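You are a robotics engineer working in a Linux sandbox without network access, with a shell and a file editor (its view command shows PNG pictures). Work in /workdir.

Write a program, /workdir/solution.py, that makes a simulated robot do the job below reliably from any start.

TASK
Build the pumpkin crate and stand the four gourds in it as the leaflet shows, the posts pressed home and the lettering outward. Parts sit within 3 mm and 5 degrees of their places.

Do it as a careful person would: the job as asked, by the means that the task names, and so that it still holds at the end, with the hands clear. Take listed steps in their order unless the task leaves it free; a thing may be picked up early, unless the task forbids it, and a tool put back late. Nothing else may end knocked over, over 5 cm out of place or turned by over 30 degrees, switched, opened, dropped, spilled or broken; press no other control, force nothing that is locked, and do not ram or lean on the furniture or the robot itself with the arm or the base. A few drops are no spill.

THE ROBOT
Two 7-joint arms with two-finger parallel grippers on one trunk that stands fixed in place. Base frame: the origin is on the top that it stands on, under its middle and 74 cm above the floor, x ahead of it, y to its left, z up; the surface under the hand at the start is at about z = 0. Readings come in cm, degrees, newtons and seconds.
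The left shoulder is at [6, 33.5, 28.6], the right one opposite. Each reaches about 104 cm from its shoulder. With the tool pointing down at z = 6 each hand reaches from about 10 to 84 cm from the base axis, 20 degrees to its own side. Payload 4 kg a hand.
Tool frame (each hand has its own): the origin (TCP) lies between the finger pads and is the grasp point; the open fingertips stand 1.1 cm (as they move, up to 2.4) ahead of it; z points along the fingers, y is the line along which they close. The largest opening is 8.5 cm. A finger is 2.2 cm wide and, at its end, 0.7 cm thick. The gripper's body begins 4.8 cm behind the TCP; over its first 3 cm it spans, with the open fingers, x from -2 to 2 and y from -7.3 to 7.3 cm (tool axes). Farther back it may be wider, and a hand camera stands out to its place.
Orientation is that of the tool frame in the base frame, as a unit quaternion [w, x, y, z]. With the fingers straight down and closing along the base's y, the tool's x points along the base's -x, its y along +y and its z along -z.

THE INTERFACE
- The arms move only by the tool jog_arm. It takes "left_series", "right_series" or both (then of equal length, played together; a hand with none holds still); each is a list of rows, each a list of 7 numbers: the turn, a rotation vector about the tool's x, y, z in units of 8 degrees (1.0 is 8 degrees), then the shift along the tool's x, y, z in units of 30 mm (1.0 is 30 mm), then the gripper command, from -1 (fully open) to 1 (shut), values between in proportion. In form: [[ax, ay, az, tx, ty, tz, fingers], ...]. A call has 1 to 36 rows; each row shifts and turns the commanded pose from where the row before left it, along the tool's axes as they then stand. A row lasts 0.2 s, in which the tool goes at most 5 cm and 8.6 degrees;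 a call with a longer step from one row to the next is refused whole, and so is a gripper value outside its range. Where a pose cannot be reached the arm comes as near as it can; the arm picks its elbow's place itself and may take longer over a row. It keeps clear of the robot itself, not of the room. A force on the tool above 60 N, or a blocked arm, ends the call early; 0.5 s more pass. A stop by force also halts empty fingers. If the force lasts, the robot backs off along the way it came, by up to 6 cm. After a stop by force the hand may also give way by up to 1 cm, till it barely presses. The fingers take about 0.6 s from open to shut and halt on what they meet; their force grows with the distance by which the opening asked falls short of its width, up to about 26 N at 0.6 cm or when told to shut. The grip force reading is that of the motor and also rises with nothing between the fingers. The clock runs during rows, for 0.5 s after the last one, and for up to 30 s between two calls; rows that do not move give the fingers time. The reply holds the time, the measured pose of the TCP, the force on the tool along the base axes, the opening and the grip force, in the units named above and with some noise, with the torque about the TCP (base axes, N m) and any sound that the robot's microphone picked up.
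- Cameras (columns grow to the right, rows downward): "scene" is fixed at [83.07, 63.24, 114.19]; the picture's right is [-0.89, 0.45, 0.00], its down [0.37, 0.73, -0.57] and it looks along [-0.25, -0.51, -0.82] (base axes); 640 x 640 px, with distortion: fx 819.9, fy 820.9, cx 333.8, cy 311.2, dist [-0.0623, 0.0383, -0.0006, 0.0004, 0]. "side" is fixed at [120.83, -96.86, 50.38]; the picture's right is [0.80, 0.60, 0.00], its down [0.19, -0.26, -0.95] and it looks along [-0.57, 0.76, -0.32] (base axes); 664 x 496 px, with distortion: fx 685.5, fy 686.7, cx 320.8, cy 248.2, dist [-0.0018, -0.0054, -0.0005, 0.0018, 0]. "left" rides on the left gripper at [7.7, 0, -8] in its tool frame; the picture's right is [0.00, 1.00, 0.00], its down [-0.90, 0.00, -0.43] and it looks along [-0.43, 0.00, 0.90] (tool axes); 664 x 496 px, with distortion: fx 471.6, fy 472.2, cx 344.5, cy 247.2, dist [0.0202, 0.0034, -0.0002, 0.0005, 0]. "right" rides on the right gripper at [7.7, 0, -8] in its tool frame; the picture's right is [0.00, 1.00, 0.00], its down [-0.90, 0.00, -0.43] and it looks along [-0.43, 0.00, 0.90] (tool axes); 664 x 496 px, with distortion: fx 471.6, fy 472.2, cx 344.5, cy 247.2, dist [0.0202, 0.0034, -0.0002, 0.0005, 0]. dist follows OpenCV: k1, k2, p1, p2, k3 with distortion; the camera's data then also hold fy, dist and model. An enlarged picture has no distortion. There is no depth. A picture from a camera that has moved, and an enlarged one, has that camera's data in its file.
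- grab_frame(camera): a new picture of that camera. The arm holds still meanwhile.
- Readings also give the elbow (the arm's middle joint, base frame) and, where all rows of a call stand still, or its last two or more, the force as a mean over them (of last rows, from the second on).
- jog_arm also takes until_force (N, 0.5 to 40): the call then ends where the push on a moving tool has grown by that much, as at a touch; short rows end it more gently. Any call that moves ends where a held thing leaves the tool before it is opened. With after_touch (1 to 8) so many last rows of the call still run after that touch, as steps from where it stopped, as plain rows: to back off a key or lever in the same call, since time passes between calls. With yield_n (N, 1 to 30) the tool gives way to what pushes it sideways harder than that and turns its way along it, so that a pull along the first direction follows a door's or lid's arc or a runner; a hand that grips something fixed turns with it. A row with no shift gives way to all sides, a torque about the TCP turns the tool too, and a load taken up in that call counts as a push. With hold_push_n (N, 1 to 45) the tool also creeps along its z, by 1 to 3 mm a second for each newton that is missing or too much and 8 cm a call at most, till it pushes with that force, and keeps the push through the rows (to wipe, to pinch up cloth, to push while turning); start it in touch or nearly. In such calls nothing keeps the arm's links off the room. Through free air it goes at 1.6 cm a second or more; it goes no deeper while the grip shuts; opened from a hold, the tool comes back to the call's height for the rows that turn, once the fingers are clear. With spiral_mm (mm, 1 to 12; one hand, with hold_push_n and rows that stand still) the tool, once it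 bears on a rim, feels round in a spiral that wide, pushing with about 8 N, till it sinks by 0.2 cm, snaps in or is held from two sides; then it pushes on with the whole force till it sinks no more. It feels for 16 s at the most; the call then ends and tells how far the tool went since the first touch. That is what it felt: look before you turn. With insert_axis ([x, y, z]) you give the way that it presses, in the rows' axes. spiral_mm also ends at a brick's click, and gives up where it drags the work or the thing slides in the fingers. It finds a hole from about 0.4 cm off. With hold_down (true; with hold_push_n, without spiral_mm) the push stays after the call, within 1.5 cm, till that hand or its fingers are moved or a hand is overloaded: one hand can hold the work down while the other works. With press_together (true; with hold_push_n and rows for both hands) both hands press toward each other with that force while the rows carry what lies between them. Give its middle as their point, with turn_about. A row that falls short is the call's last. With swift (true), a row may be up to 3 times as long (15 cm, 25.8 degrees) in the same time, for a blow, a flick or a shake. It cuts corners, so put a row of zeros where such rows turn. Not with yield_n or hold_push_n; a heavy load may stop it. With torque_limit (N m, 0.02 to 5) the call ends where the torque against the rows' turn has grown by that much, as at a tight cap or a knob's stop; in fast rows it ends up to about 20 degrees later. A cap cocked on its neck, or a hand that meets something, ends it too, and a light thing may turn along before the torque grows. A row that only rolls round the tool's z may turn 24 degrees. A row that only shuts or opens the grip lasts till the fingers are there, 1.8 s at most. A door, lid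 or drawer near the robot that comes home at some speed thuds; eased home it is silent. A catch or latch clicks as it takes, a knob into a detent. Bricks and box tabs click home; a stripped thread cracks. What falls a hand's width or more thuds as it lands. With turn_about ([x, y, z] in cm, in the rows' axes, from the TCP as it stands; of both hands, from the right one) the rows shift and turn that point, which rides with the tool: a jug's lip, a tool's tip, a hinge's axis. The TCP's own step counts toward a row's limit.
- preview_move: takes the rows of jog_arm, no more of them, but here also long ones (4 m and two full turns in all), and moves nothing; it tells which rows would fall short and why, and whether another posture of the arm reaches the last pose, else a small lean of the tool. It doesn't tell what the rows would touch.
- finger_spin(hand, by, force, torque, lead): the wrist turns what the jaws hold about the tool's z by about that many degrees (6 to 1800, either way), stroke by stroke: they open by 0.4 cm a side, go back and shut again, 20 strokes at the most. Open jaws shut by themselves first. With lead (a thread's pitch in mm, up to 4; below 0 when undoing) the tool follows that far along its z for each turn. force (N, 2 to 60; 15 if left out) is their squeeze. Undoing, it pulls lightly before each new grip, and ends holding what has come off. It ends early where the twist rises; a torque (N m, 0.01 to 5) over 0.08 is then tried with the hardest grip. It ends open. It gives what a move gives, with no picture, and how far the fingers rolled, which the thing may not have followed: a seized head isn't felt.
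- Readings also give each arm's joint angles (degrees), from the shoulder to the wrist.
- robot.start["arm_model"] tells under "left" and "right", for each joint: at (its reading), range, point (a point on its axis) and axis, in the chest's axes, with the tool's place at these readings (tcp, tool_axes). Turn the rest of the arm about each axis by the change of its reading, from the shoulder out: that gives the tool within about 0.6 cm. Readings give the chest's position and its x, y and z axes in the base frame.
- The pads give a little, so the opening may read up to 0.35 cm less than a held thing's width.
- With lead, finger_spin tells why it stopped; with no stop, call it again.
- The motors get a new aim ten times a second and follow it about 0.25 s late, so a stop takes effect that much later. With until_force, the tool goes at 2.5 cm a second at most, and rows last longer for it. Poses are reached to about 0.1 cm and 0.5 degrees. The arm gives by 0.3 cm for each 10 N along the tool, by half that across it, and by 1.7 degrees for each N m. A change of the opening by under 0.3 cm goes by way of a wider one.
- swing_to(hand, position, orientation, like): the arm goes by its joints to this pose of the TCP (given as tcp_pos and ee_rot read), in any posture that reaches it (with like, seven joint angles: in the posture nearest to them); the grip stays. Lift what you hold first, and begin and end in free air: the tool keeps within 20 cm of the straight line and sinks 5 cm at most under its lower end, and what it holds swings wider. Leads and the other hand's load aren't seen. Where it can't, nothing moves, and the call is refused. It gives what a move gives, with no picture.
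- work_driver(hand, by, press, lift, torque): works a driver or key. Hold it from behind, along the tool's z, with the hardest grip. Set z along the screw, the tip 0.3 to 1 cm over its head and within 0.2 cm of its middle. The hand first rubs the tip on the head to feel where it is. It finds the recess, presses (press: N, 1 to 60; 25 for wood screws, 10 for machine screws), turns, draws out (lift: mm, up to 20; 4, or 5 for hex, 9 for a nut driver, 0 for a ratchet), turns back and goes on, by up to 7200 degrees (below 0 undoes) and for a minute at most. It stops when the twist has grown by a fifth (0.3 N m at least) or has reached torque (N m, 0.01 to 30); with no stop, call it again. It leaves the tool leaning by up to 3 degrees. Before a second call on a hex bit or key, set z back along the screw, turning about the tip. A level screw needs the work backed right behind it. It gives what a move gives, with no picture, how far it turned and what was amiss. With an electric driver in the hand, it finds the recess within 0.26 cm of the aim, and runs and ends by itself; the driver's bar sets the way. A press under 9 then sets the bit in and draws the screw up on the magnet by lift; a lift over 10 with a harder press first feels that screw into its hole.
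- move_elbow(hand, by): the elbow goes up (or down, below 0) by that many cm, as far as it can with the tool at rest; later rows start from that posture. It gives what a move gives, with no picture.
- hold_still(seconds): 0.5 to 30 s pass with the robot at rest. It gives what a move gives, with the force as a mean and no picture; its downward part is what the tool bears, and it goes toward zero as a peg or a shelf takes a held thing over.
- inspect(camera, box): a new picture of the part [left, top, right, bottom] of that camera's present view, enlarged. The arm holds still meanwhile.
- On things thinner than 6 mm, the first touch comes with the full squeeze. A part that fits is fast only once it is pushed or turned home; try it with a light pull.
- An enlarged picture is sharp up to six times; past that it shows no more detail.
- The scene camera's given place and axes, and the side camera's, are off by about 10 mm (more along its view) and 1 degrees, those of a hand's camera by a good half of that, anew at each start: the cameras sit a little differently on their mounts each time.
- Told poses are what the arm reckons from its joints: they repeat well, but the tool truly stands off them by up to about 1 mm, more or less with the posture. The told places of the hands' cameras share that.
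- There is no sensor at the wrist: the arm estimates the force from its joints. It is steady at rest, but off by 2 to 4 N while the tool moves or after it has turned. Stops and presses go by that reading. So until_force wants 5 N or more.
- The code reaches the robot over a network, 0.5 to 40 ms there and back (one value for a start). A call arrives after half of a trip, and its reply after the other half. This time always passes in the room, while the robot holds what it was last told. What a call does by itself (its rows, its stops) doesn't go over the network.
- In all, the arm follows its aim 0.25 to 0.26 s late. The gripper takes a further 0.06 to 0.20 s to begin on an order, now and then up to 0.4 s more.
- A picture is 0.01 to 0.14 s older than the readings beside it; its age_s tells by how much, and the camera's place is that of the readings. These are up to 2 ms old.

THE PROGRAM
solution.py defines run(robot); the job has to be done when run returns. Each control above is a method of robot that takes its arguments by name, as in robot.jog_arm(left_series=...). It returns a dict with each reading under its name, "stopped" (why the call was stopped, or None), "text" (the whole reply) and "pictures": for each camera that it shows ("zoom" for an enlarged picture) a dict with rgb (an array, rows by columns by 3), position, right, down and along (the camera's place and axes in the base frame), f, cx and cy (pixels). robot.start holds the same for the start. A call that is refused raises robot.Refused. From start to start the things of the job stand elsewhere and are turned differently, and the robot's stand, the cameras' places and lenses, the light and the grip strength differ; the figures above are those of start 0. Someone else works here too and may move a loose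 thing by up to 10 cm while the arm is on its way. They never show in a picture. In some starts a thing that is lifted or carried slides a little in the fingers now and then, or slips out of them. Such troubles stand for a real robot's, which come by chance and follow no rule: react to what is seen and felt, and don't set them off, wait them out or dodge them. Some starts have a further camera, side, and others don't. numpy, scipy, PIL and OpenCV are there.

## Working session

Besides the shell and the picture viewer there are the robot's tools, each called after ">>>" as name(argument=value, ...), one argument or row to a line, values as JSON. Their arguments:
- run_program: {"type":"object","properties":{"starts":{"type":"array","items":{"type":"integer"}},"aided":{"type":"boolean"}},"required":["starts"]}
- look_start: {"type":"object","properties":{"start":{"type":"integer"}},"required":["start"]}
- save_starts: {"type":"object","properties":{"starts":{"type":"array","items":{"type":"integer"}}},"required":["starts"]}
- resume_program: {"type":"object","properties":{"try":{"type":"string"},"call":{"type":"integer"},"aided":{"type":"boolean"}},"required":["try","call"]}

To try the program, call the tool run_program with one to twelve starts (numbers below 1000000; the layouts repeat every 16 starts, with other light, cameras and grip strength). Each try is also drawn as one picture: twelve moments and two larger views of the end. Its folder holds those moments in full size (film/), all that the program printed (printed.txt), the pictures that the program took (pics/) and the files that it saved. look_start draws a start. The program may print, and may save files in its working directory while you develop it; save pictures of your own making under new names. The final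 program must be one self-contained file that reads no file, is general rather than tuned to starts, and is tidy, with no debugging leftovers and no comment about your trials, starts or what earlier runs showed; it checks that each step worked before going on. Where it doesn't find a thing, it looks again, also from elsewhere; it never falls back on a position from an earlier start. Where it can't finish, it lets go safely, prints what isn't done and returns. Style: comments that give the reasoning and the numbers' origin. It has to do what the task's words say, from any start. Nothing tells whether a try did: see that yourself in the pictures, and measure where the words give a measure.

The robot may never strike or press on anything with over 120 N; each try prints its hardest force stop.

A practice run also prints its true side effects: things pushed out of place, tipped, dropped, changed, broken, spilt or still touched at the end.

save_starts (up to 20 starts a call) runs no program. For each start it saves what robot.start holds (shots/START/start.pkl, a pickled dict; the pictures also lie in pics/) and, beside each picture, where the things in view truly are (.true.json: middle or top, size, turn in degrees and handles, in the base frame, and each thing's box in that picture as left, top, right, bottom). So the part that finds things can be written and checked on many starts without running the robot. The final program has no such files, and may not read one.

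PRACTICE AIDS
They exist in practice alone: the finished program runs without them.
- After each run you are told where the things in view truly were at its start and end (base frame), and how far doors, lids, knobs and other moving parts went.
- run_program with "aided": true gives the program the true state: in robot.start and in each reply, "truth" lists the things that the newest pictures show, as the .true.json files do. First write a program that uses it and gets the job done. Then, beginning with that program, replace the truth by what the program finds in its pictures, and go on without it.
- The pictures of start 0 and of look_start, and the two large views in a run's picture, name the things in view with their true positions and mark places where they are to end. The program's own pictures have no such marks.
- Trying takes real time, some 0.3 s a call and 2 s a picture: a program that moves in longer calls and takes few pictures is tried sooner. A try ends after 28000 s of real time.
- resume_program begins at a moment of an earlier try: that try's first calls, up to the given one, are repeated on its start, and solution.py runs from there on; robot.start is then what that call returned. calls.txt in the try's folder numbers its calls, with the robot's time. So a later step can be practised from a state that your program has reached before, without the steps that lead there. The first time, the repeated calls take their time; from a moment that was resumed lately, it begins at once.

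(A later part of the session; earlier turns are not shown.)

```bash
cd /workdir; sed -n 368,390p src/1_vision.py; cat src/2_search.py src/3_arm.py
```

```text
    """A picture with its camera's pose: `told` as given, `camera` as calibrated."""

    def __init__(self, picture):
        self.rgb = picture["rgb"].astype(np.float32)
        self.told = np.eye(4)
        axes = np.column_stack([picture[k] for k in ("right", "down", "along")])
        self.told[:3, :3] = Rotation.from_matrix(axes).as_matrix()
        self.told[:3, 3] = picture["position"]
        self.focal = np.array([picture["f"], picture.get("fy", picture["f"])])
        self.centre = np.array([picture["cx"], picture["cy"]])
        self.dist = np.array(picture.get("dist", np.zeros(5)), float)
        self.size = np.array(self.rgb.shape[1::-1])
        self.camera = self.told
        self.tool = None      # the tool's pose, for a hand's camera
        self.in_front = []    # (shape, pose) of what hides the scene: the fingers

    @property
    def eye(self):
        return self.camera[:3, 3]

    def pixels(self, local):
        """Pixels of points given in the camera's frame."""
        xy = np.clip(local[..., :2] / np.maximum(local[..., 2:], 0.1), -3, 3)


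# ---------------------------------------------------------------- searching for a fallen part


SEEN = []  #D
class EdgeMap:
    """The straight edges in a view: as a list of end points, and as maps of how
    near each pixel is to an edge of each direction."""

    DIRECTIONS = 16

    def __init__(self, view):
        self.view = view
        # In red, the teal paint stands out from the wood as well as shade does.
        red = cv2.GaussianBlur(view.rgb[..., 0], (0, 0), 0.6)
        self.light = np.log(red + 15)
        red = np.clip(255 * (red / np.percentile(red, 99)) ** 0.7, 0, 255).astype(np.uint8)
        self.ends = cv2.createLineSegmentDetector(quant=1.2).detect(red)[0].reshape(-1, 2, 2).astype(float)
        columns, rows = np.meshgrid(*(np.arange(0, n, 4) for n in view.size))
        beyond_fingers = view.eye + 20 * view.rays(np.c_[columns.ravel(), rows.ravel()])
        covered = view.hidden(beyond_fingers, ()).reshape(rows.shape)
        self.open = ~ndimage.binary_dilation(covered, iterations=2)
        sides = self.sides()
        clear = (self.lengths() > 7) & (np.abs(self.steps(sides).mean(1)) > 0.04)  # above the noise
        self.keep(clear & self.shows(sides).all(2).any(1))

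    def keep(self, chosen):
        self.ends = self.ends[chosen]

    def lengths(self):
        return np.linalg.norm(self.ends[:, 1] - self.ends[:, 0], axis=1)

    def sides(self):
        """Pairs of pixels along each edge, one on either side of it."""
        across = 1.7 * unit(self.ends[:, 1:] - self.ends[:, :1])[..., ::-1] * [1, -1]
        along = along_lines(self.ends, 8)[:, 1:-1]
        return np.stack([along + across, along - across], 2)

    def steps(self, sides):
        """The relative change of brightness within each pair."""
        return self.view.sample(sides, self.light) @ [1, -1]

    def shows(self, pixels):
        x, y = np.moveaxis(np.clip(pixels, 0, self.view.size - 1).astype(int) // 4, -1, 0)
        return self.view.inside(pixels) & self.open[y, x]

    def explained(self, maps, relief):
        """Which edges are grain, shadows or marks on the known things: laid on the relief,
        they show in the other pictures too, and no worse than a plate's thickness higher."""
        sides, eye = self.sides(), self.view.eye
        ground = relief.hits(eye, self.view.rays(sides)).reshape(*sides.shape[:3], 3)
        own, likeness = self.steps(sides).mean(1, keepdims=True), []
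        for points in (ground, ground + (eye - ground) * THICKNESS / (eye - ground)[..., 2:]):
            total, seen = 0, 1e-3
            for other in set(maps) - {self}:
                at = other.view.project(points)
                shown = other.shows(at).all(2)
                total += np.clip((shown * other.steps(at) / own).mean(1), 0, 0.9 * shown.mean(1))
                seen += shown.mean(1)
            likeness.append(total / seen)
        on_leaflet = (ground[..., 0] < LEAFLET_FOOT).all((1, 2))
        return on_leaflet | (likeness[0] > np.maximum(0.55, likeness[1] - 0.05))

    def direction(self, way):
        return np.arctan2(way[..., 1], way[..., 0]) / np.pi * self.DIRECTIONS

    def draw(self):
        """Make the maps; they fade out 2.5 px from an edge."""
        self.maps = np.zeros((self.DIRECTIONS, *self.view.size[::-1]), np.float32)
        direction = self.direction(self.ends[:, 1] - self.ends[:, 0])
        strong = np.abs(self.steps(self.sides()).mean(1)) > 0.12  # more than grain
        for k in range(self.DIRECTIONS):
            near = np.abs(wrap(direction - k, self.DIRECTIONS)) <= 1
            for edges, worth in ((near, 0.7), (near & strong, 1.0)):
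                blank = np.ones(self.maps.shape[1:], np.uint8)
                cv2.polylines(blank, list(np.rint(self.ends[edges]).astype(np.int32)), False, 0)
                distance = np.minimum(cv2.distanceTransform(blank, cv2.DIST_L2, 3), 99)
                self.maps[k] = np.maximum(self.maps[k], worth / (1 + (distance / 2.5) ** 2) ** 1.5)

    def support(self, points, tangents):
        """How well the picture bears out edge points in the room: above 0 for, below 0
        against, 0 for those that are out of sight or seen end on."""
        at = self.view.project(points)
        way = self.view.project(points + tangents) - at
        x, y = np.moveaxis(np.rint(np.clip(at, 0, self.view.size - 1)).astype(int), -1, 0)
        weight = self.shows(at) * np.minimum(np.linalg.norm(way, axis=-1) / 10, 1)
        return weight * (self.maps[np.rint(self.direction(way)).astype(int) % self.DIRECTIONS, y, x] - 0.25)


def along_lines(lines, count=10):
    return lines[:, :1] + np.linspace(0, 1, count)[:, None] * (lines[:, 1:] - lines[:, :1])


def line_support(lines, maps):
    return sum(m.support(along_lines(lines), (lines[:, 1:] - lines[:, :1]) / 2).mean(1) for m in maps)


def lift_edges(own, maps):
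    """Each long edge of one picture as a line in the room: it is crossed with the edges
    of the other pictures, and the crossing that all of them bear out best is kept.
    Returns the edges' numbers and the lines' end points."""
    numbers, lines = [], []
    long = np.flatnonzero(own.lengths() > 14)
    rays = own.view.rays(own.ends[long]).reshape(-1, 2, 3)
    for other in maps:
        if other is own:
            continue
        theirs = other.view.rays(other.ends[other.lengths() > 14]).reshape(-1, 2, 3)
        planes = unit(np.cross(theirs[:, 0], theirs[:, 1]))
        cut = np.einsum("aex,bx->abe", rays, planes)
        a, b = np.nonzero((np.abs(cut) > 0.08).all(-1))  # flatter cuts tell no depth
        depth = (planes[b] @ (other.view.eye - own.view.eye))[:, None] / cut[a, b]
        ends = own.view.eye + rays[a] * depth[..., None]
        middle = unit(ends.mean(1) - other.view.eye)
        overlap = (middle[:, None] * theirs[b]).sum(-1).min(1) > (theirs[b, 0] * theirs[b, 1]).sum(-1)
        keep = overlap & ((ends[..., 2] > -0.4) & (ends[..., 2] < 16)).all(1)
        numbers.append(long[a[keep]])
        lines.append(ends[keep])
    numbers, lines = np.concatenate(numbers), np.concatenate(lines)
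    order = np.argsort(-line_support(lines, maps))
    best = order[np.unique(numbers[order], return_index=True)[1]]
    return numbers[best], lines[best]


def poses_on_line(line, edges, step):
    """The poses that lay one of a shape's edges, given by their ends, along the line,
    rolled about it from level in steps of so many degrees."""
    def frame(a, b):
        x, y, _ = b - a
        return pose((a + b) / 2, np.degrees(np.arctan2(y, x)), slant(unit(b - a)) - 90)

    rolls = np.array([pose(roll=angle) for angle in range(0, 360, step)])
    poses = []
    for ends, (a, b) in itertools.product((line, line[::-1]), np.array(edges, float)):
        play = max(np.linalg.norm(b - a) - np.linalg.norm(line[1] - line[0]), 0) / 2 + 0.3
        start, back = frame(*ends), inv(frame(a, b))
        poses += [start @ pose((x, 0, 0)) @ rolls @ back for x in np.linspace(-play, play, int(play / 0.18) + 2)]
    return np.concatenate(poses)


def search_edges(views, shape, long_edges, things):
    """The likeliest poses of a straight-edged part that may lie anywhere and any way up.
    Edges that belong to the known things are left out."""
    maps = [EdgeMap(view) for view in views]
    exact, relief = Relief(things, 0), Relief(things, 0.5)
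    for own in maps:
        own.keep(~own.explained(maps, exact))
        own.draw()
    found = []
    for own, (numbers, lines) in zip(maps, [lift_edges(own, maps) for own in maps]):
        known = (relief.over(along_lines(lines)) < 0.3).mean(1) > 0.7
        own.keep(~np.isin(np.arange(len(own.ends)), numbers[known]))
        own.draw()
        found.append(lines[~known])
    lines = np.concatenate(found)
    # A line's own picture gives it a support of up to 0.75, so only what is over that counts.
    lengths = np.linalg.norm(lines[:, 1] - lines[:, 0], axis=1)
    worth = np.maximum(line_support(lines, maps) - 0.8, 0) * lengths.clip(0, 8)
    edges = shape.edges[np.linspace(0, len(shape.edges) - 1, 80).astype(int)]
    chosen = []
    while len(chosen) < 14 and (worth > 0).any():
        line = lines[worth.argmax()]
        worth[np.linalg.norm(np.cross(lines - line[0], unit(line[1] - line[0])), axis=-1).max(1) < 0.4] = 0
        chosen.append(line)
    SEEN.append(chosen)  #D

    def likeliest(poses):
        turns = poses[:, :3, :3].transpose(0, 2, 1)
        points, tangents, face1, face2 = (edges[:, k:k + 3] @ turns for k in (0, 3, 6, 9))
        points += poses[:, None, :3, 3]
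        shows = (exact.over(points) > -0.3) * np.where((face1 + face2)[..., 2] > -0.5, 1, 0.3)
        score = -10.0 * (points[..., 2] < -0.3).sum(1)
        for m in maps:
            facing = np.maximum(*(((m.view.eye - points) * face).sum(-1) for face in (face1, face2))) > 0
            score += (m.support(points, tangents) * facing * shows).sum(1)
        return score.max(), poses[score.argmax()]

    def improved(T):
        """A short edge gives its direction only roughly, so poses round about are tried."""
        for size in (1, 1, 0.6, 0.6, 0.3):
            steps = size * scatter.normal(size=(120, 6)) * [0.3, 0.3, 0.4, 6, 5, 3]
            score, T = likeliest(np.array([T] + [T @ about(middle, twist(step)) for step in steps]))
        return score, T

    scatter, middle = np.random.default_rng(0), edges[:, :3].mean(0)
    # Stray edges can pass for those of a tilted part, so level poses get their own turn.
    tilted = [improved(likeliest(poses_on_line(line, long_edges, 10))[1]) for line in chosen]
    level = [likeliest(poses_on_line(line, long_edges, 90)) for line in chosen]
    best = [pair for found in (tilted, level) for pair in sorted(found, key=lambda pair: -pair[0])[:4]]
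    return [T for score, T in best if score > 0]


def search_gourd(views, colour, middle, others, relief):
    """Poses to try for a gourd that may stand or lie anywhere near middle: its waist is
    where all views show its colour and no known thing is."""
    cell = 0.6
    across = np.arange(-24, 24, cell)
    grid = np.stack(np.meshgrid(middle[0] + across, middle[1] + across, np.arange(-4, 16, cell)), -1)
    points = grid.reshape(len(grid), -1, 3)
    seen, painted = [], []
    for view in views:
        at = view.project(points)
        seen.append(view.inside(at).ravel())
        painted.append(seen[-1] & (view.sample(at, view.tint(colour)) > 0.65).ravel())
    points = points.reshape(-1, 3)
    solid = np.sum(painted, 0) >= 2
    left, votes = np.flatnonzero(solid), 0
    for view, inside, paint in zip(views, seen, painted):
        clear = inside[left] & ~view.hidden(points[left], others)
        solid[left[clear & ~paint[left]]] = False
        votes += clear
    solid[left[votes < 2]] = False
    cover = ndimage.gaussian_filter(solid.reshape(grid.shape[:3]).astype(np.float32), 1.5 / cell)
    cover[relief.over(grid) < 1.5] = 0
    if cover.max() < 0.25:
        return []
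    waist = grid[np.unravel_index(cover.argmax(), cover.shape)]
    turns = [(0, 0)] + [(yaw, 45) for yaw in range(0, 360, 60)] + [(yaw, 90) for yaw in range(0, 180, 30)]
    return [pose(waist, yaw, pitch) @ pose(-GourdShape.WAIST * UP) for yaw, pitch in turns]


def fit_fallen(views, shape, T, others, nudges=()):
    """Fit all six directions. Edges that run side by side are easily mistaken for each
    other, so the fit is begun again after each of the nudges."""
    def settle(T):
        for _ in range(2):
            found = refine(views, shape.upper(T), T, [1, 1, 1, 10, 10, 10], others)
            T = found.T
        return found

    found = settle(T)
    for nudge in nudges:
        found = best_of([found, settle(found.T @ nudge)])
    return found


# ---------------------------------------------------------------- arms

# The hand camera in the tool's frame, as given; calibration finds the rest.
MOUNT = pose((7.69, 0, -8.055), pitch=-25.5) @ pose(yaw=90)
# From the arm model: shoulder to elbow, elbow to wrist, wrist to TCP; and shoulder to
# wrist with the elbow 2 cm short of fully bent and of straight.
UPPER_ARM, FOREARM, HAND_LENGTH = 42.1, 31.4, 31.0
NEAREST, REACH = 27.0, 71.5
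# A wall runs along the table's right edge, 60 cm or more from the robot's middle. The
# wrist is 5 cm thick about its middle, and the open hand 7.3 cm.
RIGHTMOST = -52.0
# A swing may sink by 5 cm and the camera hang 10.5 cm under the TCP; gourds reach 10.1.
SWING_HEIGHT = 27.0


class Trouble(Exception):
    """A step didn't work; the message says what was seen or felt."""


def hand_pose(at, yaw=0.0, lean=0.0):
    """Fingers down, the camera toward heading yaw; lean tips the fingers that way."""
    return pose(at, yaw) @ pose(pitch=-lean) @ pose(roll=180)


def at_height(T, z):
    return shifted(T, (0, 0, z - T[2, 3]))


def backed(T, distance):
    """The tool's pose drawn back along its fingers."""
    return T @ pose((0, 0, -distance))


def aimed(T, point, target):
    """The tool's pose shifted so that this point of the camera's frame is at the target."""
    return shifted(T, target - apply(T @ MOUNT, point))


class Arm:
    """One arm, moved by poses of its tool: `T` is the measured one, `aim` the commanded one."""

    def __init__(self, robot, side):
        self.robot, self.side = robot, side
        self.sign = 1 if side == "left" else -1
        self.shoulder = apply(pose(robot.start["chest position"]), (6, 33.5 * self.sign, 0))
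        self.fingers = -1.0
        self.fix = np.eye(4)
        self.read(robot.start)
        self.aim = self.T

    def read(self, reply):
        w, x, y, z = reply[self.side + "_ee_rot"]
        self.T = pose(reply[self.side + "_tcp_pos"])
        self.T[:3, :3] = Rotation.from_quat([x, y, z, w]).as_matrix()
        self.opening = reply[self.side + "_grip_width"]
        self.elbow = np.array(reply[self.side + "_elbow"], float)
        self.stopped, self.heard = reply.get("stopped"), reply.get("heard") or ""
        self.force = np.array(reply[self.side + "_contact_force"], float)  #D

    def angles(self, T):
        """T's heading, and its tilt from fingers-down as a rotation vector that turns with
        the heading. The wrist's range is a turn centred 35 degrees toward the other arm."""
        tilt = unit(np.cross(-UP, T[:3, 2])) * slant(-T[:3, 2])
        yaw = wrap(heading(twist(np.r_[0, 0, 0, -tilt]) @ T) + 35 * self.sign) - 35 * self.sign
        return np.r_[yaw, apply(pose(yaw=-yaw), tilt)]

    def rows(self, goals, step, turn=8.0):
        """Rows along straight lines through the goals, turning the way the wrist is free to."""
        rows, last = [], self.aim
        for start, goal in zip((self.aim, *goals), goals):
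            first, way = self.angles(start), goal[:3, 3] - start[:3, 3]
            change = self.angles(goal) - first
            if gap(start, goal)[1] < 20:
                change[0] = wrap(change[0])
            angle = abs(change[0]) + np.linalg.norm(change[1:])
            count = int(max(1, np.ceil(np.linalg.norm(way) / step - 1e-3), np.ceil(angle / turn)))
            for t in np.arange(1, count + 1) / count:
                yaw, *tilt = first + t * change
                T = pose(start[:3, 3] + t * way, yaw) @ twist(np.r_[0, 0, 0, tilt]) @ pose(roll=180)
                d = untwist(inv(last) @ T)
                rows.append([*(d[3:] / 8).tolist(), *(d[:3] / 3).tolist(), self.fingers])
                last = T
        return rows

    def still(self, count):
        return [[0.0] * 6 + [self.fingers]] * count

    def play(self, rows, goal, **options):
        """Rows add up from the commanded pose, which `aim` keeps track of."""
        for first in range(0, len(rows), 36):
            self.read(self.robot.jog_arm(**{self.side + "_series": rows[first:first + 36]}, **options))
            if self.stopped:
                break
        self.aim = self.T if self.stopped else goal
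        return not self.stopped

    def move(self, *goals, step=4.0, settle=3, **options):
        """Returns whether the move ran to its end."""
        return self.play(self.rows(goals, step) + self.still(settle), goals[-1], **options)

    def go(self, *goals, **options):
        """A move through free air that has to arrive."""
        for _ in range(2):
            if not self.move(*goals, **options):
                raise Trouble(f"the {self.side} arm was {self.stopped}")
            distance, angle = gap(self.T, goals[-1])
            if distance < 0.3 and angle < 1.0:
                return
            self.aim, goals = self.T, goals[-1:]
        if distance > 0.6 or angle > 2.0:
            raise Trouble(f"the {self.side} arm fell {distance:.1f} cm and {angle:.0f} degrees short")

    def wrist(self, T):
        """From the shoulder to the wrist, with the tool at T."""
        return apply(T, (0, 0, -HAND_LENGTH)) - self.shoulder

    def in_range(self, T):
        wrist = self.wrist(T)
        return NEAREST < np.linalg.norm(wrist) < REACH and min(T[1, 3], (self.shoulder + wrist)[1]) > RIGHTMOST

    def reaches(self, *goals):
        """Whether all joints can follow, from the present posture."""
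        rows = self.rows(goals, 5, 15)  # long enough that any move fits into one call
        return "in reach" in self.robot.preview_move(**{self.side + "_series": rows})["text"]

    def ceiling(self, T):
        """The greatest height at which the arm still reaches this pose."""
        wrist = self.wrist(T)
        return T[2, 3] - wrist[2] + np.sqrt(max(REACH ** 2 - wrist[:2] @ wrist[:2], 0))

    def above(self, T, height):
        """T raised to that height, as far as the arm reaches."""
        return at_height(T, max(T[2, 3], min(height, self.ceiling(T))))

    def within_reach(self, T):
        """T, drawn level toward the shoulder as far as the arm's reach asks."""
        wrist = self.wrist(T)
        excess = np.linalg.norm(wrist[:2]) - np.sqrt(max(REACH ** 2 - wrist[2] ** 2, 0))
        return shifted(T, -max(excess, 0) * unit(wrist * (1, 1, 0)))

    def raise_elbow(self):
        """Turns of the hand swing the elbow sideways bit by bit, toward the room."""
        axis = unit(self.wrist(self.T))
        out = unit(np.cross(axis, np.cross(self.elbow - self.shoulder, axis)))
        if out @ unit(UP - axis * axis[2]) < np.cos(np.radians(28)):
            self.read(self.robot.move_elbow(hand=self.side, by=30))

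    def travel(self, goal, height, step=4.0):
        """Up to that height, across, and down to the goal."""
        up, over = self.above(self.aim, height), self.above(goal, height)
        yaws = self.angles(up)[0], self.angles(goal)[0]
        if abs(yaws[1] - yaws[0]) > 110:
            middle = pose((up[:3, 3] + over[:3, 3]) / 2, np.mean(yaws)) @ pose(roll=180)
            self.go(up, middle, step=step)
            self.raise_elbow()
            up = middle
        self.go(up, over, goal, step=step)
        self.raise_elbow()

    def posture(self, T):
        """The joint angles for T with the elbow straight above the line from shoulder to wrist.
        The arm's links roll and bend in turn; the left arm's rolls count the other way."""
        wrist = self.wrist(T)
        distance = np.clip(np.linalg.norm(wrist), NEAREST, REACH)

        def corner(a, b, opposite):
            return np.degrees(np.arccos((a * a + b * b - opposite * opposite) / (2 * a * b)))

        azimuth = np.degrees(np.arctan2(wrist[1], wrist[0]))
        shoulder = slant(unit(wrist)) - corner(UPPER_ARM, distance, FOREARM)
        elbow = 180 - corner(UPPER_ARM, FOREARM, distance)
        rest = inv(pose(yaw=azimuth, pitch=shoulder + elbow)) @ T
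        roll, bend, spin = Rotation.from_matrix(rest[:3, :3]).as_euler("ZYZ", degrees=True)
        if abs(roll) > 150:  # the same direction, with the wrist bent the other way
            roll, bend, spin = wrap(roll + 180), -bend, spin + 180
        return [-self.sign * azimuth, shoulder, 0, elbow, self.sign * roll, bend, self.sign * wrap(spin - 180)]

    def swing(self, goal):
        """Go by the joints, for large changes of the hand's direction. Returns whether
        there was a way."""
        x, y, z, w = Rotation.from_matrix(goal[:3, :3]).as_quat().tolist()
        try:
            self.read(self.robot.swing_to(hand=self.side, position=goal[:3, 3].tolist(),
                                          orientation=[w, x, y, z], like=list(map(float, self.posture(goal)))))
        except self.robot.Refused:
            return False
        self.aim = self.T
        print('    swing', self.side, goal[:3, 3], self.angles(goal), np.round(gap(self.T, goal), 2), self.robot.last[self.side + '_joint angles'], self.elbow, self.stopped)  #D
        if self.stopped:
            raise Trouble(f"the {self.side} arm was {self.stopped}")
        self.raise_elbow()
        return True

    def get_to(self, goal):
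        """High through the air to a pose of any direction; returns whether there was a way."""
        if self.swing(goal):
            return True
        # A wrist that is turned far round may have to unwind first.
        if abs(self.angles(self.aim)[0]) > 90 and self.swing(hand_pose(self.aim[:3, 3])) and self.swing(goal):
            return True
        if not self.reaches(goal):
            return False
        self.travel(goal, goal[2, 3])
        return True

    def park(self):
        """Out of the other arm's way, in the usual posture. The shoulder can also point the
        upper arm with its first joint half a turn round, next to that joint's limit. From
        there the way back leads through a pose with the upper arm upright."""
        if self.aim[2, 3] < SWING_HEIGHT - 5:
            self.move(self.above(self.aim, SWING_HEIGHT - 5))
        rest = hand_pose((52, 48 * self.sign, 32), 0, 10)
        if not self.swing(rest):
            self.get_to(hand_pose((42, 44 * self.sign, 33), 0, 10))
            if not self.get_to(rest):
                raise Trouble(f"the {self.side} arm found no way to its resting place")

    def align(self, goal, points, tolerance):
        """Bring these points of the tool's frame to within tolerance, sideways, of
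        where they are at the goal. The joints stick against steps under 0.7 mm
        or 0.4 degrees, so each correction goes by way of a detour."""
        if gap(self.aim, goal)[0] > 0.3:
            self.go(goal, step=1)
        for attempt in range(10):
            miss = np.linalg.norm((apply(goal, points) - apply(self.T, points))[:, :2], axis=1).max()
            if miss < tolerance * (1 + 0.1 * attempt):
                break
            # Part of the miss is chance, which it would be wrong to correct in full.
            error = untwist(inv(self.T) @ goal) * (1.0 if attempt == 0 else 0.6)
            aim = self.aim @ twist(error)
            if not self.move(shifted(aim @ pose(yaw=2.5), (0, 0, 0.5)), aim):
                raise Trouble(f"the {self.side} arm was {self.stopped}")
        print('    align', attempt, round(miss, 3), untwist(inv(goal) @ self.T))  #D
        self.aim = goal  # from here on, steps count from where the tool is

    def grip(self, opening):
        self.fingers = float(np.clip(1 - opening / 4.25, -1, 1))
        self.play(self.still(1), self.aim)

    def look(self):
        """The picture's axes are finer than the orientation reading, and the TCP
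        reading is what moves are measured by, so the view takes one of each."""
        view = View(self.robot.grab_frame(camera=self.side)["pictures"][self.side])
        view.tool = view.told @ inv(MOUNT)
        view.tool[:3, 3] = self.T[:3, 3]
        view.told = view.tool @ MOUNT
        view.camera = view.told @ self.fix
        view.in_front = [(finger_shape(self.opening), view.tool)]
        return view
```

```bash
cd /workdir; cat -n src/4_bench.py | sed -n 1,270p
```

```text
     1	
     2	
     3	# ---------------------------------------------------------------- what stands where
     4	
     5	
     6	class Kind:
     7	    """What the parts of one kind share. Heights count from the part's origin: it reaches
     8	    from -below to top, and the TCP holds it at grasp. mark shows which way is up."""
     9	
    10	    def __init__(self, name, shape, length, width, top, grasp, period, mark=None, below=0.0):
    11	        self.name, self.shape, self.mark, self.period = name, shape, mark, period
    12	        self.half, self.width, self.top, self.below, self.grasp = length / 2, width, top, below, grasp
    13	        self.plate = width == THICKNESS
    14	        self.opening = width + 1.9  # wide enough for what the cameras may be off by
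    15	        self.middle = np.array([0, 0, top / 2 if self.plate else POST_HEIGHT / 2])
    16	        self.flip = about(self.middle, pose(roll=180))
    17	
    18	
    19	# The fingertips reach up to 2.4 cm past the TCP. These grasps keep them clear of the
    20	# slat under a lettered one, and the palm clear of a gourd's stem.
    21	POST = Kind("post", post_shape(), POST_WIDTH, POST_WIDTH, POST_HEIGHT, 6.0, 90,
    22	            peg_shape(TENON_WIDTH, -TENON_LENGTH, 0), TENON_LENGTH)
    23	PANEL = Kind("end panel", plate_shape(10.4, 6), 10.4, THICKNESS, 6, 4.4, 180, handle_shape())
    24	SLAT = Kind("slat", plate_shape(18.4, 3), 18.4, THICKNESS, 3, 3.6, 180)
    25	GOURD = Kind("gourd", GourdShape(), 4.7, 4.7, 8.3, 4.6, 0, peg_shape(0.55, 7.0, 8.2))
    26	
    27	
    28	class Part:
    29	    """One part of the kit; home is its pose in its board's hole or slot."""
    30	
    31	    def __init__(self, kind, board, home, colour=None):
    32	        self.kind, self.board, self.home, self.colour = kind, board, home, colour
    33	        self.T = None        # where it was last known to be
    34	        self.place = None    # its pose on the crate's floor, once it is in
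    35	        self.letters = 0     # on a lettered slat, the sign of y on the lettered face
    36	        self.hand = None     # the arm that carries it
    37	        self.span = None     # the width between that arm's pads
    38	        self.held = None     # its pose in that tool's frame
    39	        self.gripped = self.first_seen = None  # that pose on gripping: as known, as seen
    40	        self.tried = []      # where the tool has gone to take or drag it after a fall
    41	
    42	    def tries(self, tool):
    43	        """How often the tool has been near this pose before: what failed is likely to fail again."""
    44	        return sum(distance < 1.5 and angle < 15 for distance, angle in (gap(tool, T) for T in self.tried))
    45	
    46	    def __str__(self):
    47	        return f"{self.colour or ''} {self.kind.name}".strip()
    48	
    49	
    50	class Board:
    51	    """A board that the kit's parts come on, and the arm that serves it."""
    52	
    53	    def __init__(self, arm, width, thickness):
    54	        self.arm, self.width, self.thickness = arm, width, thickness
    55	        self.shape = board_shape(width, thickness)
    56	        self.T = None
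    57	
    58	
    59	def turned(T, period, toward):
    60	    """The same pose of a part with this symmetry, its heading nearest to `toward`."""
    61	    turn = wrap(toward - heading(T))
    62	    return T @ pose(yaw=period * round(turn / period) if period else turn)
    63	
    64	
    65	def upright(T):
    66	    return pose(T[:3, 3], heading(T))
    67	
    68	
    69	class Bench:
    70	    """Where everything is, and how the hand cameras find that out."""
    71	
    72	    def __init__(self, robot):
    73	        self.left, self.right = Arm(robot, "left"), Arm(robot, "right")
    74	        self.floor = None
    75	        self.boards = posts, slats = Board(self.left, 19, 1.8), Board(self.right, 21.5, 1.5)
    76	        # The boards' holes and slots (1 cm deep). Plates are taken from the open side first.
    77	        self.parts = [Part(POST, posts, pose((x, y, 0))) for x in (5.5, 12) for y in (-4.5, 4.5)]
    78	        self.parts += [Part(PANEL, slats, pose((x, 0, -1), 90)) for x in (-7.5, -12.5)]
    79	        self.parts += [Part(SLAT, slats, pose((x, 0, -1), 90)) for x in (12.5, 7.5, 2.5, -2.5)]
    80	        self.parts += [Part(GOURD, posts, None, colour) for colour in ("orange", "green") * 2]
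    81	
    82	    def waiting(self, kind, colour=None):
    83	        return [p for p in self.parts if p.kind is kind and p.colour == colour and p.place is None]
    84	
    85	    def placed(self, kind=None):
    86	        return [p for p in self.parts if p.place is not None and kind in (None, p.kind)]
    87	
    88	    def others(self, *but):
    89	        """Shapes and poses of the parts and boards that stand about."""
    90	        things = [(p.kind.shape, p.T) for p in self.parts if p not in but and p.hand is None]
    91	        things += [(b.shape, b.T) for b in self.boards if b not in but]
    92	        return [(shape, T) for shape, T in things if T is not None]
    93	
    94	    def surroundings(self, part):
    95	        return self.others(part) + [(floor_shape(()), self.floor), (leaflet_shape(), np.eye(4))]
    96	
    97	    def ground(self, point):
    98	        """The height of the board, or else the table, under this point."""
    99	        return max(b.thickness * (np.abs(apply(inv(b.T), point)[:2]) < (BOARD_LENGTH / 2, b.width / 2)).all()
   100	                   for b in self.boards if b.T is not None)
   101	
   102	    def look(self, arm):
   103	        view = arm.look()
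   104	        view.in_front += [(p.kind.shape, view.tool @ p.held) for p in self.parts if p.hand is arm]
   105	        return view
   106	
   107	    def overviews(self, arm, *places):
   108	        """Pictures straight down from these places of the TCP, as long as more are wanted."""
   109	        for at in places:
   110	            arm.travel(hand_pose(at, 0, 25), 22)
   111	            yield self.look(arm)
   112	
   113	    # ------------------------------------------------------------ the crate
   114	
   115	    def crate_shape(self):
   116	        posts = self.placed(POST)
   117	        shape = floor_shape([s for s in SOCKETS if all(np.linalg.norm(p.place[:2, 3] - s) > 1 for p in posts)])
   118	        for post in posts:
   119	            shape.add(POST.shape, post.place)
   120	        return shape
   121	
   122	    def set_floor(self, T):
   123	        self.floor = T
   124	        for part in self.placed():
   125	            part.T = T @ part.place
   126	
   127	    def fit_crate(self, views, span=0.5, but=None):
   128	        """The crate stands loose, so its place is brought up to date before each use."""
   129	        found = fit(views, self.crate_shape(), self.floor, [span, span, 0, 0, 0, 3 * span], [1, 1, 0, 0, 0, 3],
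   130	                    self.others(but, *self.placed(POST)))
   131	        print('   crate', untwist(inv(self.floor) @ found.T)[[0, 1, 5]], round(found.share, 2), found.count)  #D
   132	        # In flat light a third of its edges fade; a wrong place explains under 0.4 of them.
   133	        if found.good(0.45, 40):
   134	            self.set_floor(found.T)
   135	        return found.good(0.45, 40)
   136	
   137	    def search_crate(self, view, region, yaws):
   138	        """The best fit for the crate in this region. The floor's sockets and seats are looked for
   139	        at several levels, since an uncalibrated camera may be 3 cm off along its view. Later
   140	        on, gourds cover them, but the walls' dark outline shows."""
   141	        shape, free = self.crate_shape(), [1, 1, 1, 1, 1, 3]
   142	        searches = [(shape, 0, level, 0.4) for level in (0, 1, -1, 2, -2, 3, -3)]
   143	        if self.placed(SLAT):
   144	            searches[1:] = [(Shape().rim(rectangle(*(2 * np.array(SOCKETS[0]) + THICKNESS))), PANEL.top, 0, 1.4)]
   145	        found = Fit(self.floor)
   146	        for marks, height, level, span in searches:
   147	            T = search_flat(view, marks, FLOOR_TOP + level + height, region, yaws) @ pose(-height * UP)
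   148	            if self.floor is not None:
   149	                T = turned(T, 180, heading(self.floor))
   150	            inside = [(p.kind.shape, T @ p.place) for p in self.placed() if p.kind is not POST]
   151	            others = self.others(*self.placed()) + inside
   152	            found = best_of([found, fit([view], shape, T, [span, span, 0, 0, 0, 5 * span], free, others)])
   153	            if found.good(0.85, 60):
   154	                break
   155	        return found
   156	
   157	    def find_crate(self, arm):
   158	        """Search all the table between the boards."""
   159	        for view in self.overviews(arm, (48, 14 * arm.sign, 35), (42, 0, 35), (52, 0, 30)):
   160	            found = self.search_crate(view, (28, 64, -24, 24), np.arange(0, 180, 2))
   161	            print('   find crate', untwist(found.T), round(found.share, 2), found.count)  #D
   162	            if found.good(0.6, 60):
   163	                return self.set_floor(at_height(upright(found.T), FLOOR_TOP))
   164	        raise Trouble("the crate's floor was not found")
   165	
   166	    def calibrate(self, arm):
   167	        """The camera's place on its mount, from five views of the bare floor at different
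   168	        heights and headings."""
   169	        shape = floor_shape(SOCKETS)
   170	        spots = ((-80, 20, 4, 0), (0, 14, 1, 0), (0, 22, 4, -6), (0, 22, 4, 6), (80, 20, 4, 0))
   171	        for _ in range(3):
   172	            self.find_crate(arm)
   173	            x, y = self.floor[:2, 3]
   174	            views, good = [], []
   175	            for yaw, z, out, aside in spots[::-arm.sign]:
   176	                arm.go(hand_pose(apply(pose((x, y, z), yaw), (out, aside, 0)), yaw))
   177	                view = arm.look()
   178	                found = self.search_crate(view, (x - 5, x + 5, y - 5, y + 5), heading(self.floor) + np.arange(-6, 7, 2))
   179	                print('   cal view', untwist(inv(self.floor) @ found.T), round(found.share, 2), found.count)  #D
   180	                views.append(view)
   181	                good += [(view, found.T)] * int(found.good(0.6))
   182	            if len(good) < 4:
   183	                continue
   184	            fix, T, _ = calibrate(*zip(*good), shape)
   185	            for view in views:
   186	                view.camera = view.told @ fix
   187	            poses = [refine([view], shape, T, [1, 1, 1, 1, 1, 3]).T for view in views]
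   188	            fix, T, worst = calibrate(views, poses, shape)
   189	            print('   cal', untwist(fix), untwist(T), round(worst, 2))  #D
   190	            if worst < 1.0:
   191	                arm.fix = fix
   192	                return self.set_floor(T)
   193	        raise Trouble(f"the {arm.side} hand's camera could not be calibrated")
   194	
   195	    # ------------------------------------------------------------ the boards
   196	
   197	    def board_views(self, board):
   198	        sign = board.arm.sign
   199	        return self.overviews(board.arm, (50, 29 * sign, 35), (44, 22 * sign, 38), (52, 36 * sign, 35))
   200	
   201	    def find_board(self, board, but=None):
   202	        """The rim gives the board's place roughly, as slots and the table's edge run beside
   203	        its ends. The parts in it settle that, and which way round it lies."""
   204	        on_it = [p for p in self.parts if p.board is board and p.place is None and p is not but]
   205	        shape = copy.deepcopy(board.shape)
   206	        for part in on_it:
   207	            if part.kind is not GOURD:
   208	                shape.add(part.kind.shape, part.home)
   209	        region = (32, 66, *sorted((10 * board.arm.sign, 50 * board.arm.sign)))
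   210	        views, starts = [], [] if board.T is None else [board.T]
   211	        for view in self.board_views(board):
   212	            views.append(view)
   213	            for yaws in (np.arange(-44, 46, 2), np.arange(46, 136, 2)):
   214	                T = search_flat(view, board.shape, board.thickness, region, yaws)
   215	                ways = [T, T @ pose(yaw=180)] if board.T is None else [turned(T, 180, heading(board.T))]
   216	                starts += [way @ pose((2.2 * k, 0, 0)) for way in ways for k in range(-3, 4)]
   217	            found = best_of(fit(views, shape, T, [1.2, 0.5, 0, 0, 0, 2], [2, 1, 0, 0, 0, 3]) for T in starts)
   218	            print('   board', untwist(found.T), round(found.share, 2), found.count)  #D
   219	            # Off by one slot, five of the six plates still match: 0.6 of the edges, against 0.9.
   220	            if found.good(0.75, 80):
   221	                break
   222	            starts = [found.T]
   223	        # A fallen part may hide or tilt the others; less will do if the board hasn't moved.
   224	        unmoved = board.T is not None and gap(found.T, board.T)[0] < 0.5
   225	        if not found.good(0.35 if unmoved else 0.6, 80):
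   226	            raise Trouble(f"the board on the {board.arm.side} was not found")
   227	        for part in on_it:
   228	            if part.kind is not GOURD:
   229	                part.T = found.T @ part.home
   230	            elif part.T is not None:
   231	                part.T = found.T @ inv(board.T) @ part.T
   232	        board.T = found.T
   233	
   234	    def painted(self, views, part, T, colour):
   235	        """Whether a plate at T has this colour, all along its upper edge and both faces."""
   236	        points = apply(T, [(x, 0, z) for x in np.linspace(-0.8, 0.8, 15) * part.kind.half
   237	                           for z in part.kind.top * np.array([0.5, 0.9])])
   238	        tints = [view.sample(view.project(points), view.tint(colour))[
   239	            view.inside(view.project(points)) & ~view.hidden(points, self.others(part))] for view in views]
   240	        return np.concatenate(tints + [[0]]).mean() > 0.4
   241	
   242	    def gourds_in(self, view, colour):
   243	        def outside_crate(points):
   244	            return (np.abs(apply(inv(self.floor), points)[..., :2]) > (11.8, 7.8)).any(-1)
   245	
   246	        # They are looked for on their board; one on the table is farther along the same ray.
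   247	        waist = GourdShape.WAIST
   248	        spots = gourd_spots(view, colour, self.boards[0].thickness + waist, outside_crate)
   249	        return [view.on_plane(view.project(spot), self.ground(spot) + waist)[0] - waist * UP for spot in spots]
   250	
   251	    def find_gourds(self, board):
   252	        for view in self.board_views(board):
   253	            spots = {colour: self.gourds_in(view, colour) for colour in ("orange", "green")}
   254	            if all(len(found) == 2 for found in spots.values()):
   255	                for colour, found in spots.items():
   256	                    for gourd, spot in zip(self.waiting(GOURD, colour), sorted(found, key=lambda s: -s[0])):
   257	                        gourd.T = pose(spot)
   258	                return
   259	        raise Trouble("two orange and two green gourds were not found")
   260	
   261	    def find_teal_slats(self, board):
   262	        slats = self.waiting(SLAT)
   263	        for view in self.board_views(board):
   264	            teal = [slat for slat in slats if self.painted([view], slat, slat.T, "teal")]
   265	            if len(teal) == 2:
   266	                for slat in teal:
   267	                    slat.colour = "teal"
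   268	                return
   269	        raise Trouble("two plain and two lettered slats were not found")
   270	
```

```bash
cd /workdir; cat -n src/4_bench.py | sed -n 271,500p
```

```text
   271	    def survey(self):
   272	        self.left.park()
   273	        self.right.park()
   274	        for board, find_colours in zip(self.boards, (self.find_gourds, self.find_teal_slats)):
   275	            self.calibrate(board.arm)
   276	            self.find_board(board)
   277	            find_colours(board)
   278	            board.arm.park()
   279	        print([str(p) for p in self.parts])  #D
   280	
   281	    # ------------------------------------------------------------ single parts
   282	
   283	    def fit_part(self, part, views, T, span, sigma, shrink=2):
   284	        """A gourd is fitted by its colour's outline, as its ribs would mislead, and upright."""
   285	        if part.kind is GOURD:
   286	            views = [view.silhouette(part.colour, shrink) for view in views]
   287	            span, sigma = [*span[:3], 0, 0, 0], [*sigma[:3], 0, 0, 0]
   288	        found = fit(views, part.kind.shape, T, span, sigma, self.others(part))
   289	        print('   fit', part.kind.name, untwist(inv(T) @ found.T), round(found.share, 2), found.count)  #D
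   290	        return found
   291	
   292	    def follow_gourds(self, view, wanted):
   293	        """Gourds stand loose, so each picture of them brings their places up to date."""
   294	        for colour in ("orange", "green"):
   295	            gourds, spots = self.waiting(GOURD, colour), dict(enumerate(self.gourds_in(view, colour)))
   296	            while gourds and spots:
   297	                distance, gourd, k = min(((np.linalg.norm((g.T[:3, 3] - spot)[:2]), g, k)
   298	                                          for g in gourds for k, spot in spots.items()), key=lambda pair: pair[0])
   299	                gourds.remove(gourd)
   300	                spot = spots.pop(k)
   301	                # One that is partly hidden seems up to 2 cm off; none is moved by over 10.
   302	                if (1.0 if gourd is wanted else 2.2) < distance < 13:
   303	                    print('   gourd moved', colour, gourd.T[:2, 3], spot)  #D
   304	                    gourd.T = pose(spot, heading(gourd.T))
   305	
   306	    def examine(self, arm, part):
   307	        """Find a standing part exactly. A plate is seen from both sides, since from
   308	        straight above its ends merge with those of its slot."""
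   309	        kind = part.kind
   310	        if kind.plate:
   311	            spots = [hand_pose(apply(part.T, (-3, y, kind.top + 16)), heading(part.T), 25) for y in (-8, 8)]
   312	        else:
   313	            spots = [hand_pose(apply(part.T, (0, 0, kind.top + 6)), heading(part.T))]
   314	        views = []
   315	        for spot in spots:
   316	            arm.travel(arm.within_reach(spot), 15)
   317	            views.append(self.look(arm))
   318	        if not kind.plate:
   319	            self.follow_gourds(views[0], part)
   320	        span = 1.2 if kind is GOURD else 0.6
   321	        found = self.fit_part(part, views, part.T, [span, span, 0, 0, 0, 3], [1, 1, 0, 0, 0, 3])
   322	        if not found.good(0.5, 20):
   323	            raise Trouble(f"the {part} is not where it was")
   324	        part.T = found.T
   325	        return views
   326	
   327	    def lettering(self, part, T, views):
   328	        """+1 if the pale letters are on the +y face of the slat at T, -1 if on the other, 0 if
   329	        unclear. Along them the red light varies by a factor of 2.5, along bare paint by 1.2."""
   330	        spread = {1: [], -1: []}
   331	        for view in views:
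   332	            facing = unit(apply(inv(T), view.eye))[1]
   333	            side = 1 if facing > 0 else -1
   334	            y = side * THICKNESS / 2
   335	            points = apply(T, [(x, y, z) for x in np.arange(-7, 7, 0.1) for z in (1.4, 1.7, 2.0)])
   336	            at = view.project(points)
   337	            seen = view.inside(at) & ~view.hidden(points, self.others(part))
   338	            if abs(facing) > 0.15 and seen.sum() > 100:
   339	                red = np.log(view.sample(at[seen])[:, 0] + 10)
   340	                spread[side].append(np.percentile(red, 90) - np.percentile(red, 20))
   341	        print('   lettering', {k: np.round(v, 2).tolist() for k, v in spread.items()})  #D
   342	        front, back = (np.median(spread[side] or [0.55]) for side in (1, -1))  # an unseen face: halfway
   343	        return np.sign(front - back) if abs(front - back) > 0.15 else 0
   344	
   345	    def watch(self, place):
   346	        """The left hand looks on from one side, where it sees how a plate hangs in the
   347	        right one. It comes from near the crate's long axis: the leaflet (x under 36) and
   348	        the arm's reach rule out the rest."""
   349	        arm, axis = self.left, heading(turned(self.floor, 180, 90))
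   350	        target = apply(self.floor, (place[0, 3], 0.5 * place[1, 3], 5.5))
   351	        for lean, aside in ((-30, -40), (-30, -33), (-30, 38), (-22, -35), (-22, 30), (-22, -25), (-15, -20)):
   352	            T = aimed(hand_pose((0, 0, 0), axis + aside, lean), (0, 0, 37), target)
   353	            if 30 < np.linalg.norm(arm.wrist(T)) < REACH - 1 and T[0, 3] > 36 and abs(heading(T)) < 125:
   354	                break
   355	        print('   watch', lean, aside, T[:3, 3])  #D
   356	        arm.travel(T, 17)
   357	
   358	    def observe(self, part, T, drops, angles):
   359	        """The plate's pose as the left hand sees it against the crate. It is thought to be
   360	        at T, but may have slid along its own plane and pivoted by these amounts."""
   361	        shape, others = part.kind.shape, self.others(part)
   362	        view = self.left.look()
   363	        view.in_front.append((finger_shape(self.right.opening), self.right.T))
   364	        crate = fit([view], self.crate_shape(), self.floor, [0.6, 0.6, 0, 0, 0, 2], [0.5, 0.5, 0.3, 0.5, 0.5, 2],
   365	                    self.others(part, *self.placed(POST)) + [(shape, T)])
   366	        print('   seen crate', untwist(inv(self.floor) @ crate.T), round(crate.share, 2), crate.count)  #D
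   367	        if not crate.good(0.5, 60):
   368	            raise Trouble("the crate is not where it was")
   369	        view.camera = self.floor @ inv(crate.T) @ view.camera
   370	        # Between the posts its ends are hidden, but there it has no play either.
   371	        play = 1.0 if part.place is None else 0.0
   372	        sigma = [play, 0.03, 1, 0, 8, 0.1]
   373	        found = best_of([refine([view], shape, T, sigma, others),
   374	                         fit([view], shape, T, [0.3 * play, 0, 0.3, 0, 2, 0], sigma, others)])
   375	        if not found.good(0.8, 40):
   376	            starts = [T @ pose((0, 0, -drop)) @ about((0, 0, part.kind.top - 0.5), pose(pitch=angle))
   377	                      for drop in drops for angle in angles]
   378	            found = best_of([found] + [fit([view], shape, start, [0.6 * play, 0, 0.8, 0, 3.5, 0], sigma, others)
   379	                                       for start in starts])
   380	        print('   seen', part.kind.name, untwist(inv(T) @ found.T), round(found.share, 2), found.count)  #D
   381	        # Standing on the floor, it has no lower edge to show.
   382	        if not (found.good(0.6, 35) if play else found.good(0.35, 20)):
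   383	            raise Trouble(f"the {part} was not seen at the crate")
   384	        return found.T
   385	
   386	    # ------------------------------------------------------------ a lost part
   387	
   388	    def views_around(self, arm, middle):
   389	        """A view of one spot from above and four from around that. The spot shows 4 cm
   390	        above their middles, clear of the fingers."""
   391	        target = np.array([np.clip(middle[0], 42, 62), np.clip(middle[1], -42, 42), 2])
   392	        axis = unit(np.cross(target - arm.shoulder, UP))
   393	
   394	        def spread(left, away):
   395	            turns = (twist(np.r_[0, 0, 0, away * axis]) @ pose(roll=roll - left) @ hand_pose((0, 0, 0), 0, lean)
   396	                     for lean, roll in ((19, 0), (3, 19), (35, 19), (35, -19), (3, -19)))
   397	            tools = (aimed(turn, (0, -4, 38), target) for turn in turns)
   398	            return [T for T in tools if arm.in_range(T) and T[0, 3] > LEAFLET_FOOT - 2]
   399	
   400	        # All of them lean as far as it takes to keep the wrist in reach and off the wall.
   401	        tools = max((spread(left, away) for left in (0, 5, 10, 15) for away in (0, 5, -5, 10, -10, 15, -15)), key=len)
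   402	        views = [self.look(arm) for T in tools if arm.get_to(T)]
   403	        if len(views) < 3:
   404	            raise Trouble(f"the {arm.side} hand can't get over the spot")
   405	        return views
   406	
   407	    def find_gourd(self, part, views, middle, relief):
   408	        """The best fit for a gourd near middle, by its colour."""
   409	        others, sigma = self.others(part), [2, 2, 2, 25, 25, 0]
   410	        starts = search_gourd(views, part.colour, middle, others, relief)
   411	        views = [view.silhouette(part.colour, 1) for view in views]
   412	        fits = [fit(views, GOURD.shape, T, [0.8, 0.8, 0.8, 0, 0, 0], sigma, others) for T in starts]
   413	        return refine(views, GOURD.shape, best_of([Fit(part.T)] + fits).T, sigma, others)
   414	
   415	    def find_wooden(self, part, views, likely, relief):
   416	        """The best fit for a post or plate: at the likely poses, else by its long edges."""
   417	        kind, others = part.kind, self.others(part) + [(floor_shape(()), self.floor)]
   418	
   419	        def tried(T, nudges=()):
   420	            found = fit_fallen(views, kind.shape, T, others, nudges)
   421	            clear = [relief.over(apply(found.T, outline.points)) > 0.2 for outline in found.outlines]
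   422	            on_leaflet = apply(found.T, kind.middle)[0] < LEAFLET_FOOT - 3
   423	            if on_leaflet or not clear or np.concatenate(clear).mean() < 0.6:
   424	                return Fit(T)  # these are the edges of some other thing
   425	            teal = kind is SLAT and self.painted(views, part, found.T, "teal")
   426	            return found if teal == (part.colour == "teal") else Fit(T)
   427	
   428	        if kind.plate:
   429	            corner = (kind.half, THICKNESS / 2, 0)
   430	            long_edges = [[corner, (x, THICKNESS / 2, z)] for x, z in ((-kind.half, 0), (kind.half, kind.top))]
   431	            nudges = [about((0, 0, z), pose(roll=way * 36 / kind.top)) for z in (0, kind.top) for way in (1, -1)]
   432	            nudges += [pose(by) for by in ((0.4, 0, 0), (-0.4, 0, 0), (0, 0, 1), (0, 0, -1))]
   433	        else:
   434	            long_edges = [[(kind.half, y, z) for z in (0, kind.top)] for y in (kind.half, GROOVE_WIDTH / 2)]
   435	            nudges = [pose((0, 0, z)) for z in (0.5, -0.5, 1.1, -1.1)]
   436	        found = best_of(tried(T) for T in likely)
   437	        if not found.good(0.8, 200):
   438	            starts = search_edges(views, kind.shape, long_edges, self.surroundings(part))
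   439	            found = best_of([found] + [tried(T) for T in starts])
   440	        return tried(found.T, nudges) if found.count else found
   441	
   442	    def right_way_up(self, part, T, views):
   443	        """Of the two poses that the outline allows, the true one. A tenon, stem or hand hole
   444	        tells. A fallen slat still reads about the way it did when it was carried."""
   445	        kind = part.kind
   446	
   447	        def evidence(T):
   448	            if kind.mark is not None:
   449	                sigma = [0.2, 0.2, 0.1, 1, 1, 1] if kind is GOURD else [0.02] * 3 + [0.1] * 3
   450	                body = [] if kind.plate else [(kind.shape, T)]
   451	                return refine(views, kind.mark, T, sigma, self.others(part) + body).share
   452	            if part.letters:
   453	                return 0.2 * self.lettering(part, T, views) * part.letters * (T[:3, 0] @ part.T[:3, 0])
   454	            return 0
   455	
   456	        print('   evidence', [(round(evidence(T), 2), round(T[2, 2], 2)) for T in (T, T @ kind.flip)])  #D
   457	        # What stands has hardly turned head over heels, and it may stand on its mark and hide it.
   458	        T = max((T, T @ kind.flip), key=lambda T: evidence(T) + 0.4 * T[2, 2] ** 3)
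   459	        if part.letters:
   460	            part.letters = self.lettering(part, T, views)
   461	        return T
   462	
   463	    def locate(self, part, place, picked_at):
   464	        """Find the part, however it lies. The search begins where it was last, and goes on
   465	        over where it came from and all of the table that its hand can get at."""
   466	        arm, kind = part.board.arm, part.kind
   467	        last = apply(part.T, kind.middle)
   468	        spots = [last, picked_at] + [np.array([x, y * arm.sign, 0]) for x in (42, 58) for y in (-12, 10, 32)]
   469	        spots.sort(key=lambda spot: np.linalg.norm((spot - last)[:2]))
   470	        likely = [] if kind is GOURD else [part.T, part.board.T @ part.home, self.floor @ place]
   471	        second_looks = 2
   472	        arm.grip(8.5)
   473	        while spots:
   474	            middle = spots.pop(0)
   475	            spots = [spot for spot in spots if np.linalg.norm((spot - middle)[:2]) > 6]
   476	            views = self.views_around(arm, middle)
   477	            # The fall or the fingers may have shoved the crate.
   478	            if not self.fit_crate(views, 1.5, part) and np.linalg.norm((middle - self.floor[:3, 3])[:2]) < 18:
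   479	                self.find_crate(arm)
   480	            relief = Relief(self.surroundings(part), 0.3)
   481	            if kind is GOURD:
   482	                found, share, count = self.find_gourd(part, views, middle, relief), 0.4, 60
   483	            else:
   484	                found, share, count = self.find_wooden(part, views, likely, relief), 0.7, 150
   485	            centre = apply(found.T, kind.middle)
   486	            print('   LOCATE', part, middle, 'at', centre, 'tilt', round(slant(found.T[:3, 2])), round(found.share, 2), found.count)  #D
   487	            # Off to one side, some of the views miss it.
   488	            aside = np.linalg.norm((centre - middle)[:2]) > 8
   489	            if aside and second_looks and found.good(0.85 * share, count / 2):
   490	                spots.insert(0, centre)
   491	                likely.append(found.T)
   492	                second_looks -= 1
   493	            elif found.good(share, count):
   494	                part.T = self.right_way_up(part, found.T, views)
   495	                return arm.park()
   496	        raise Trouble(f"the {part} was not found")
```

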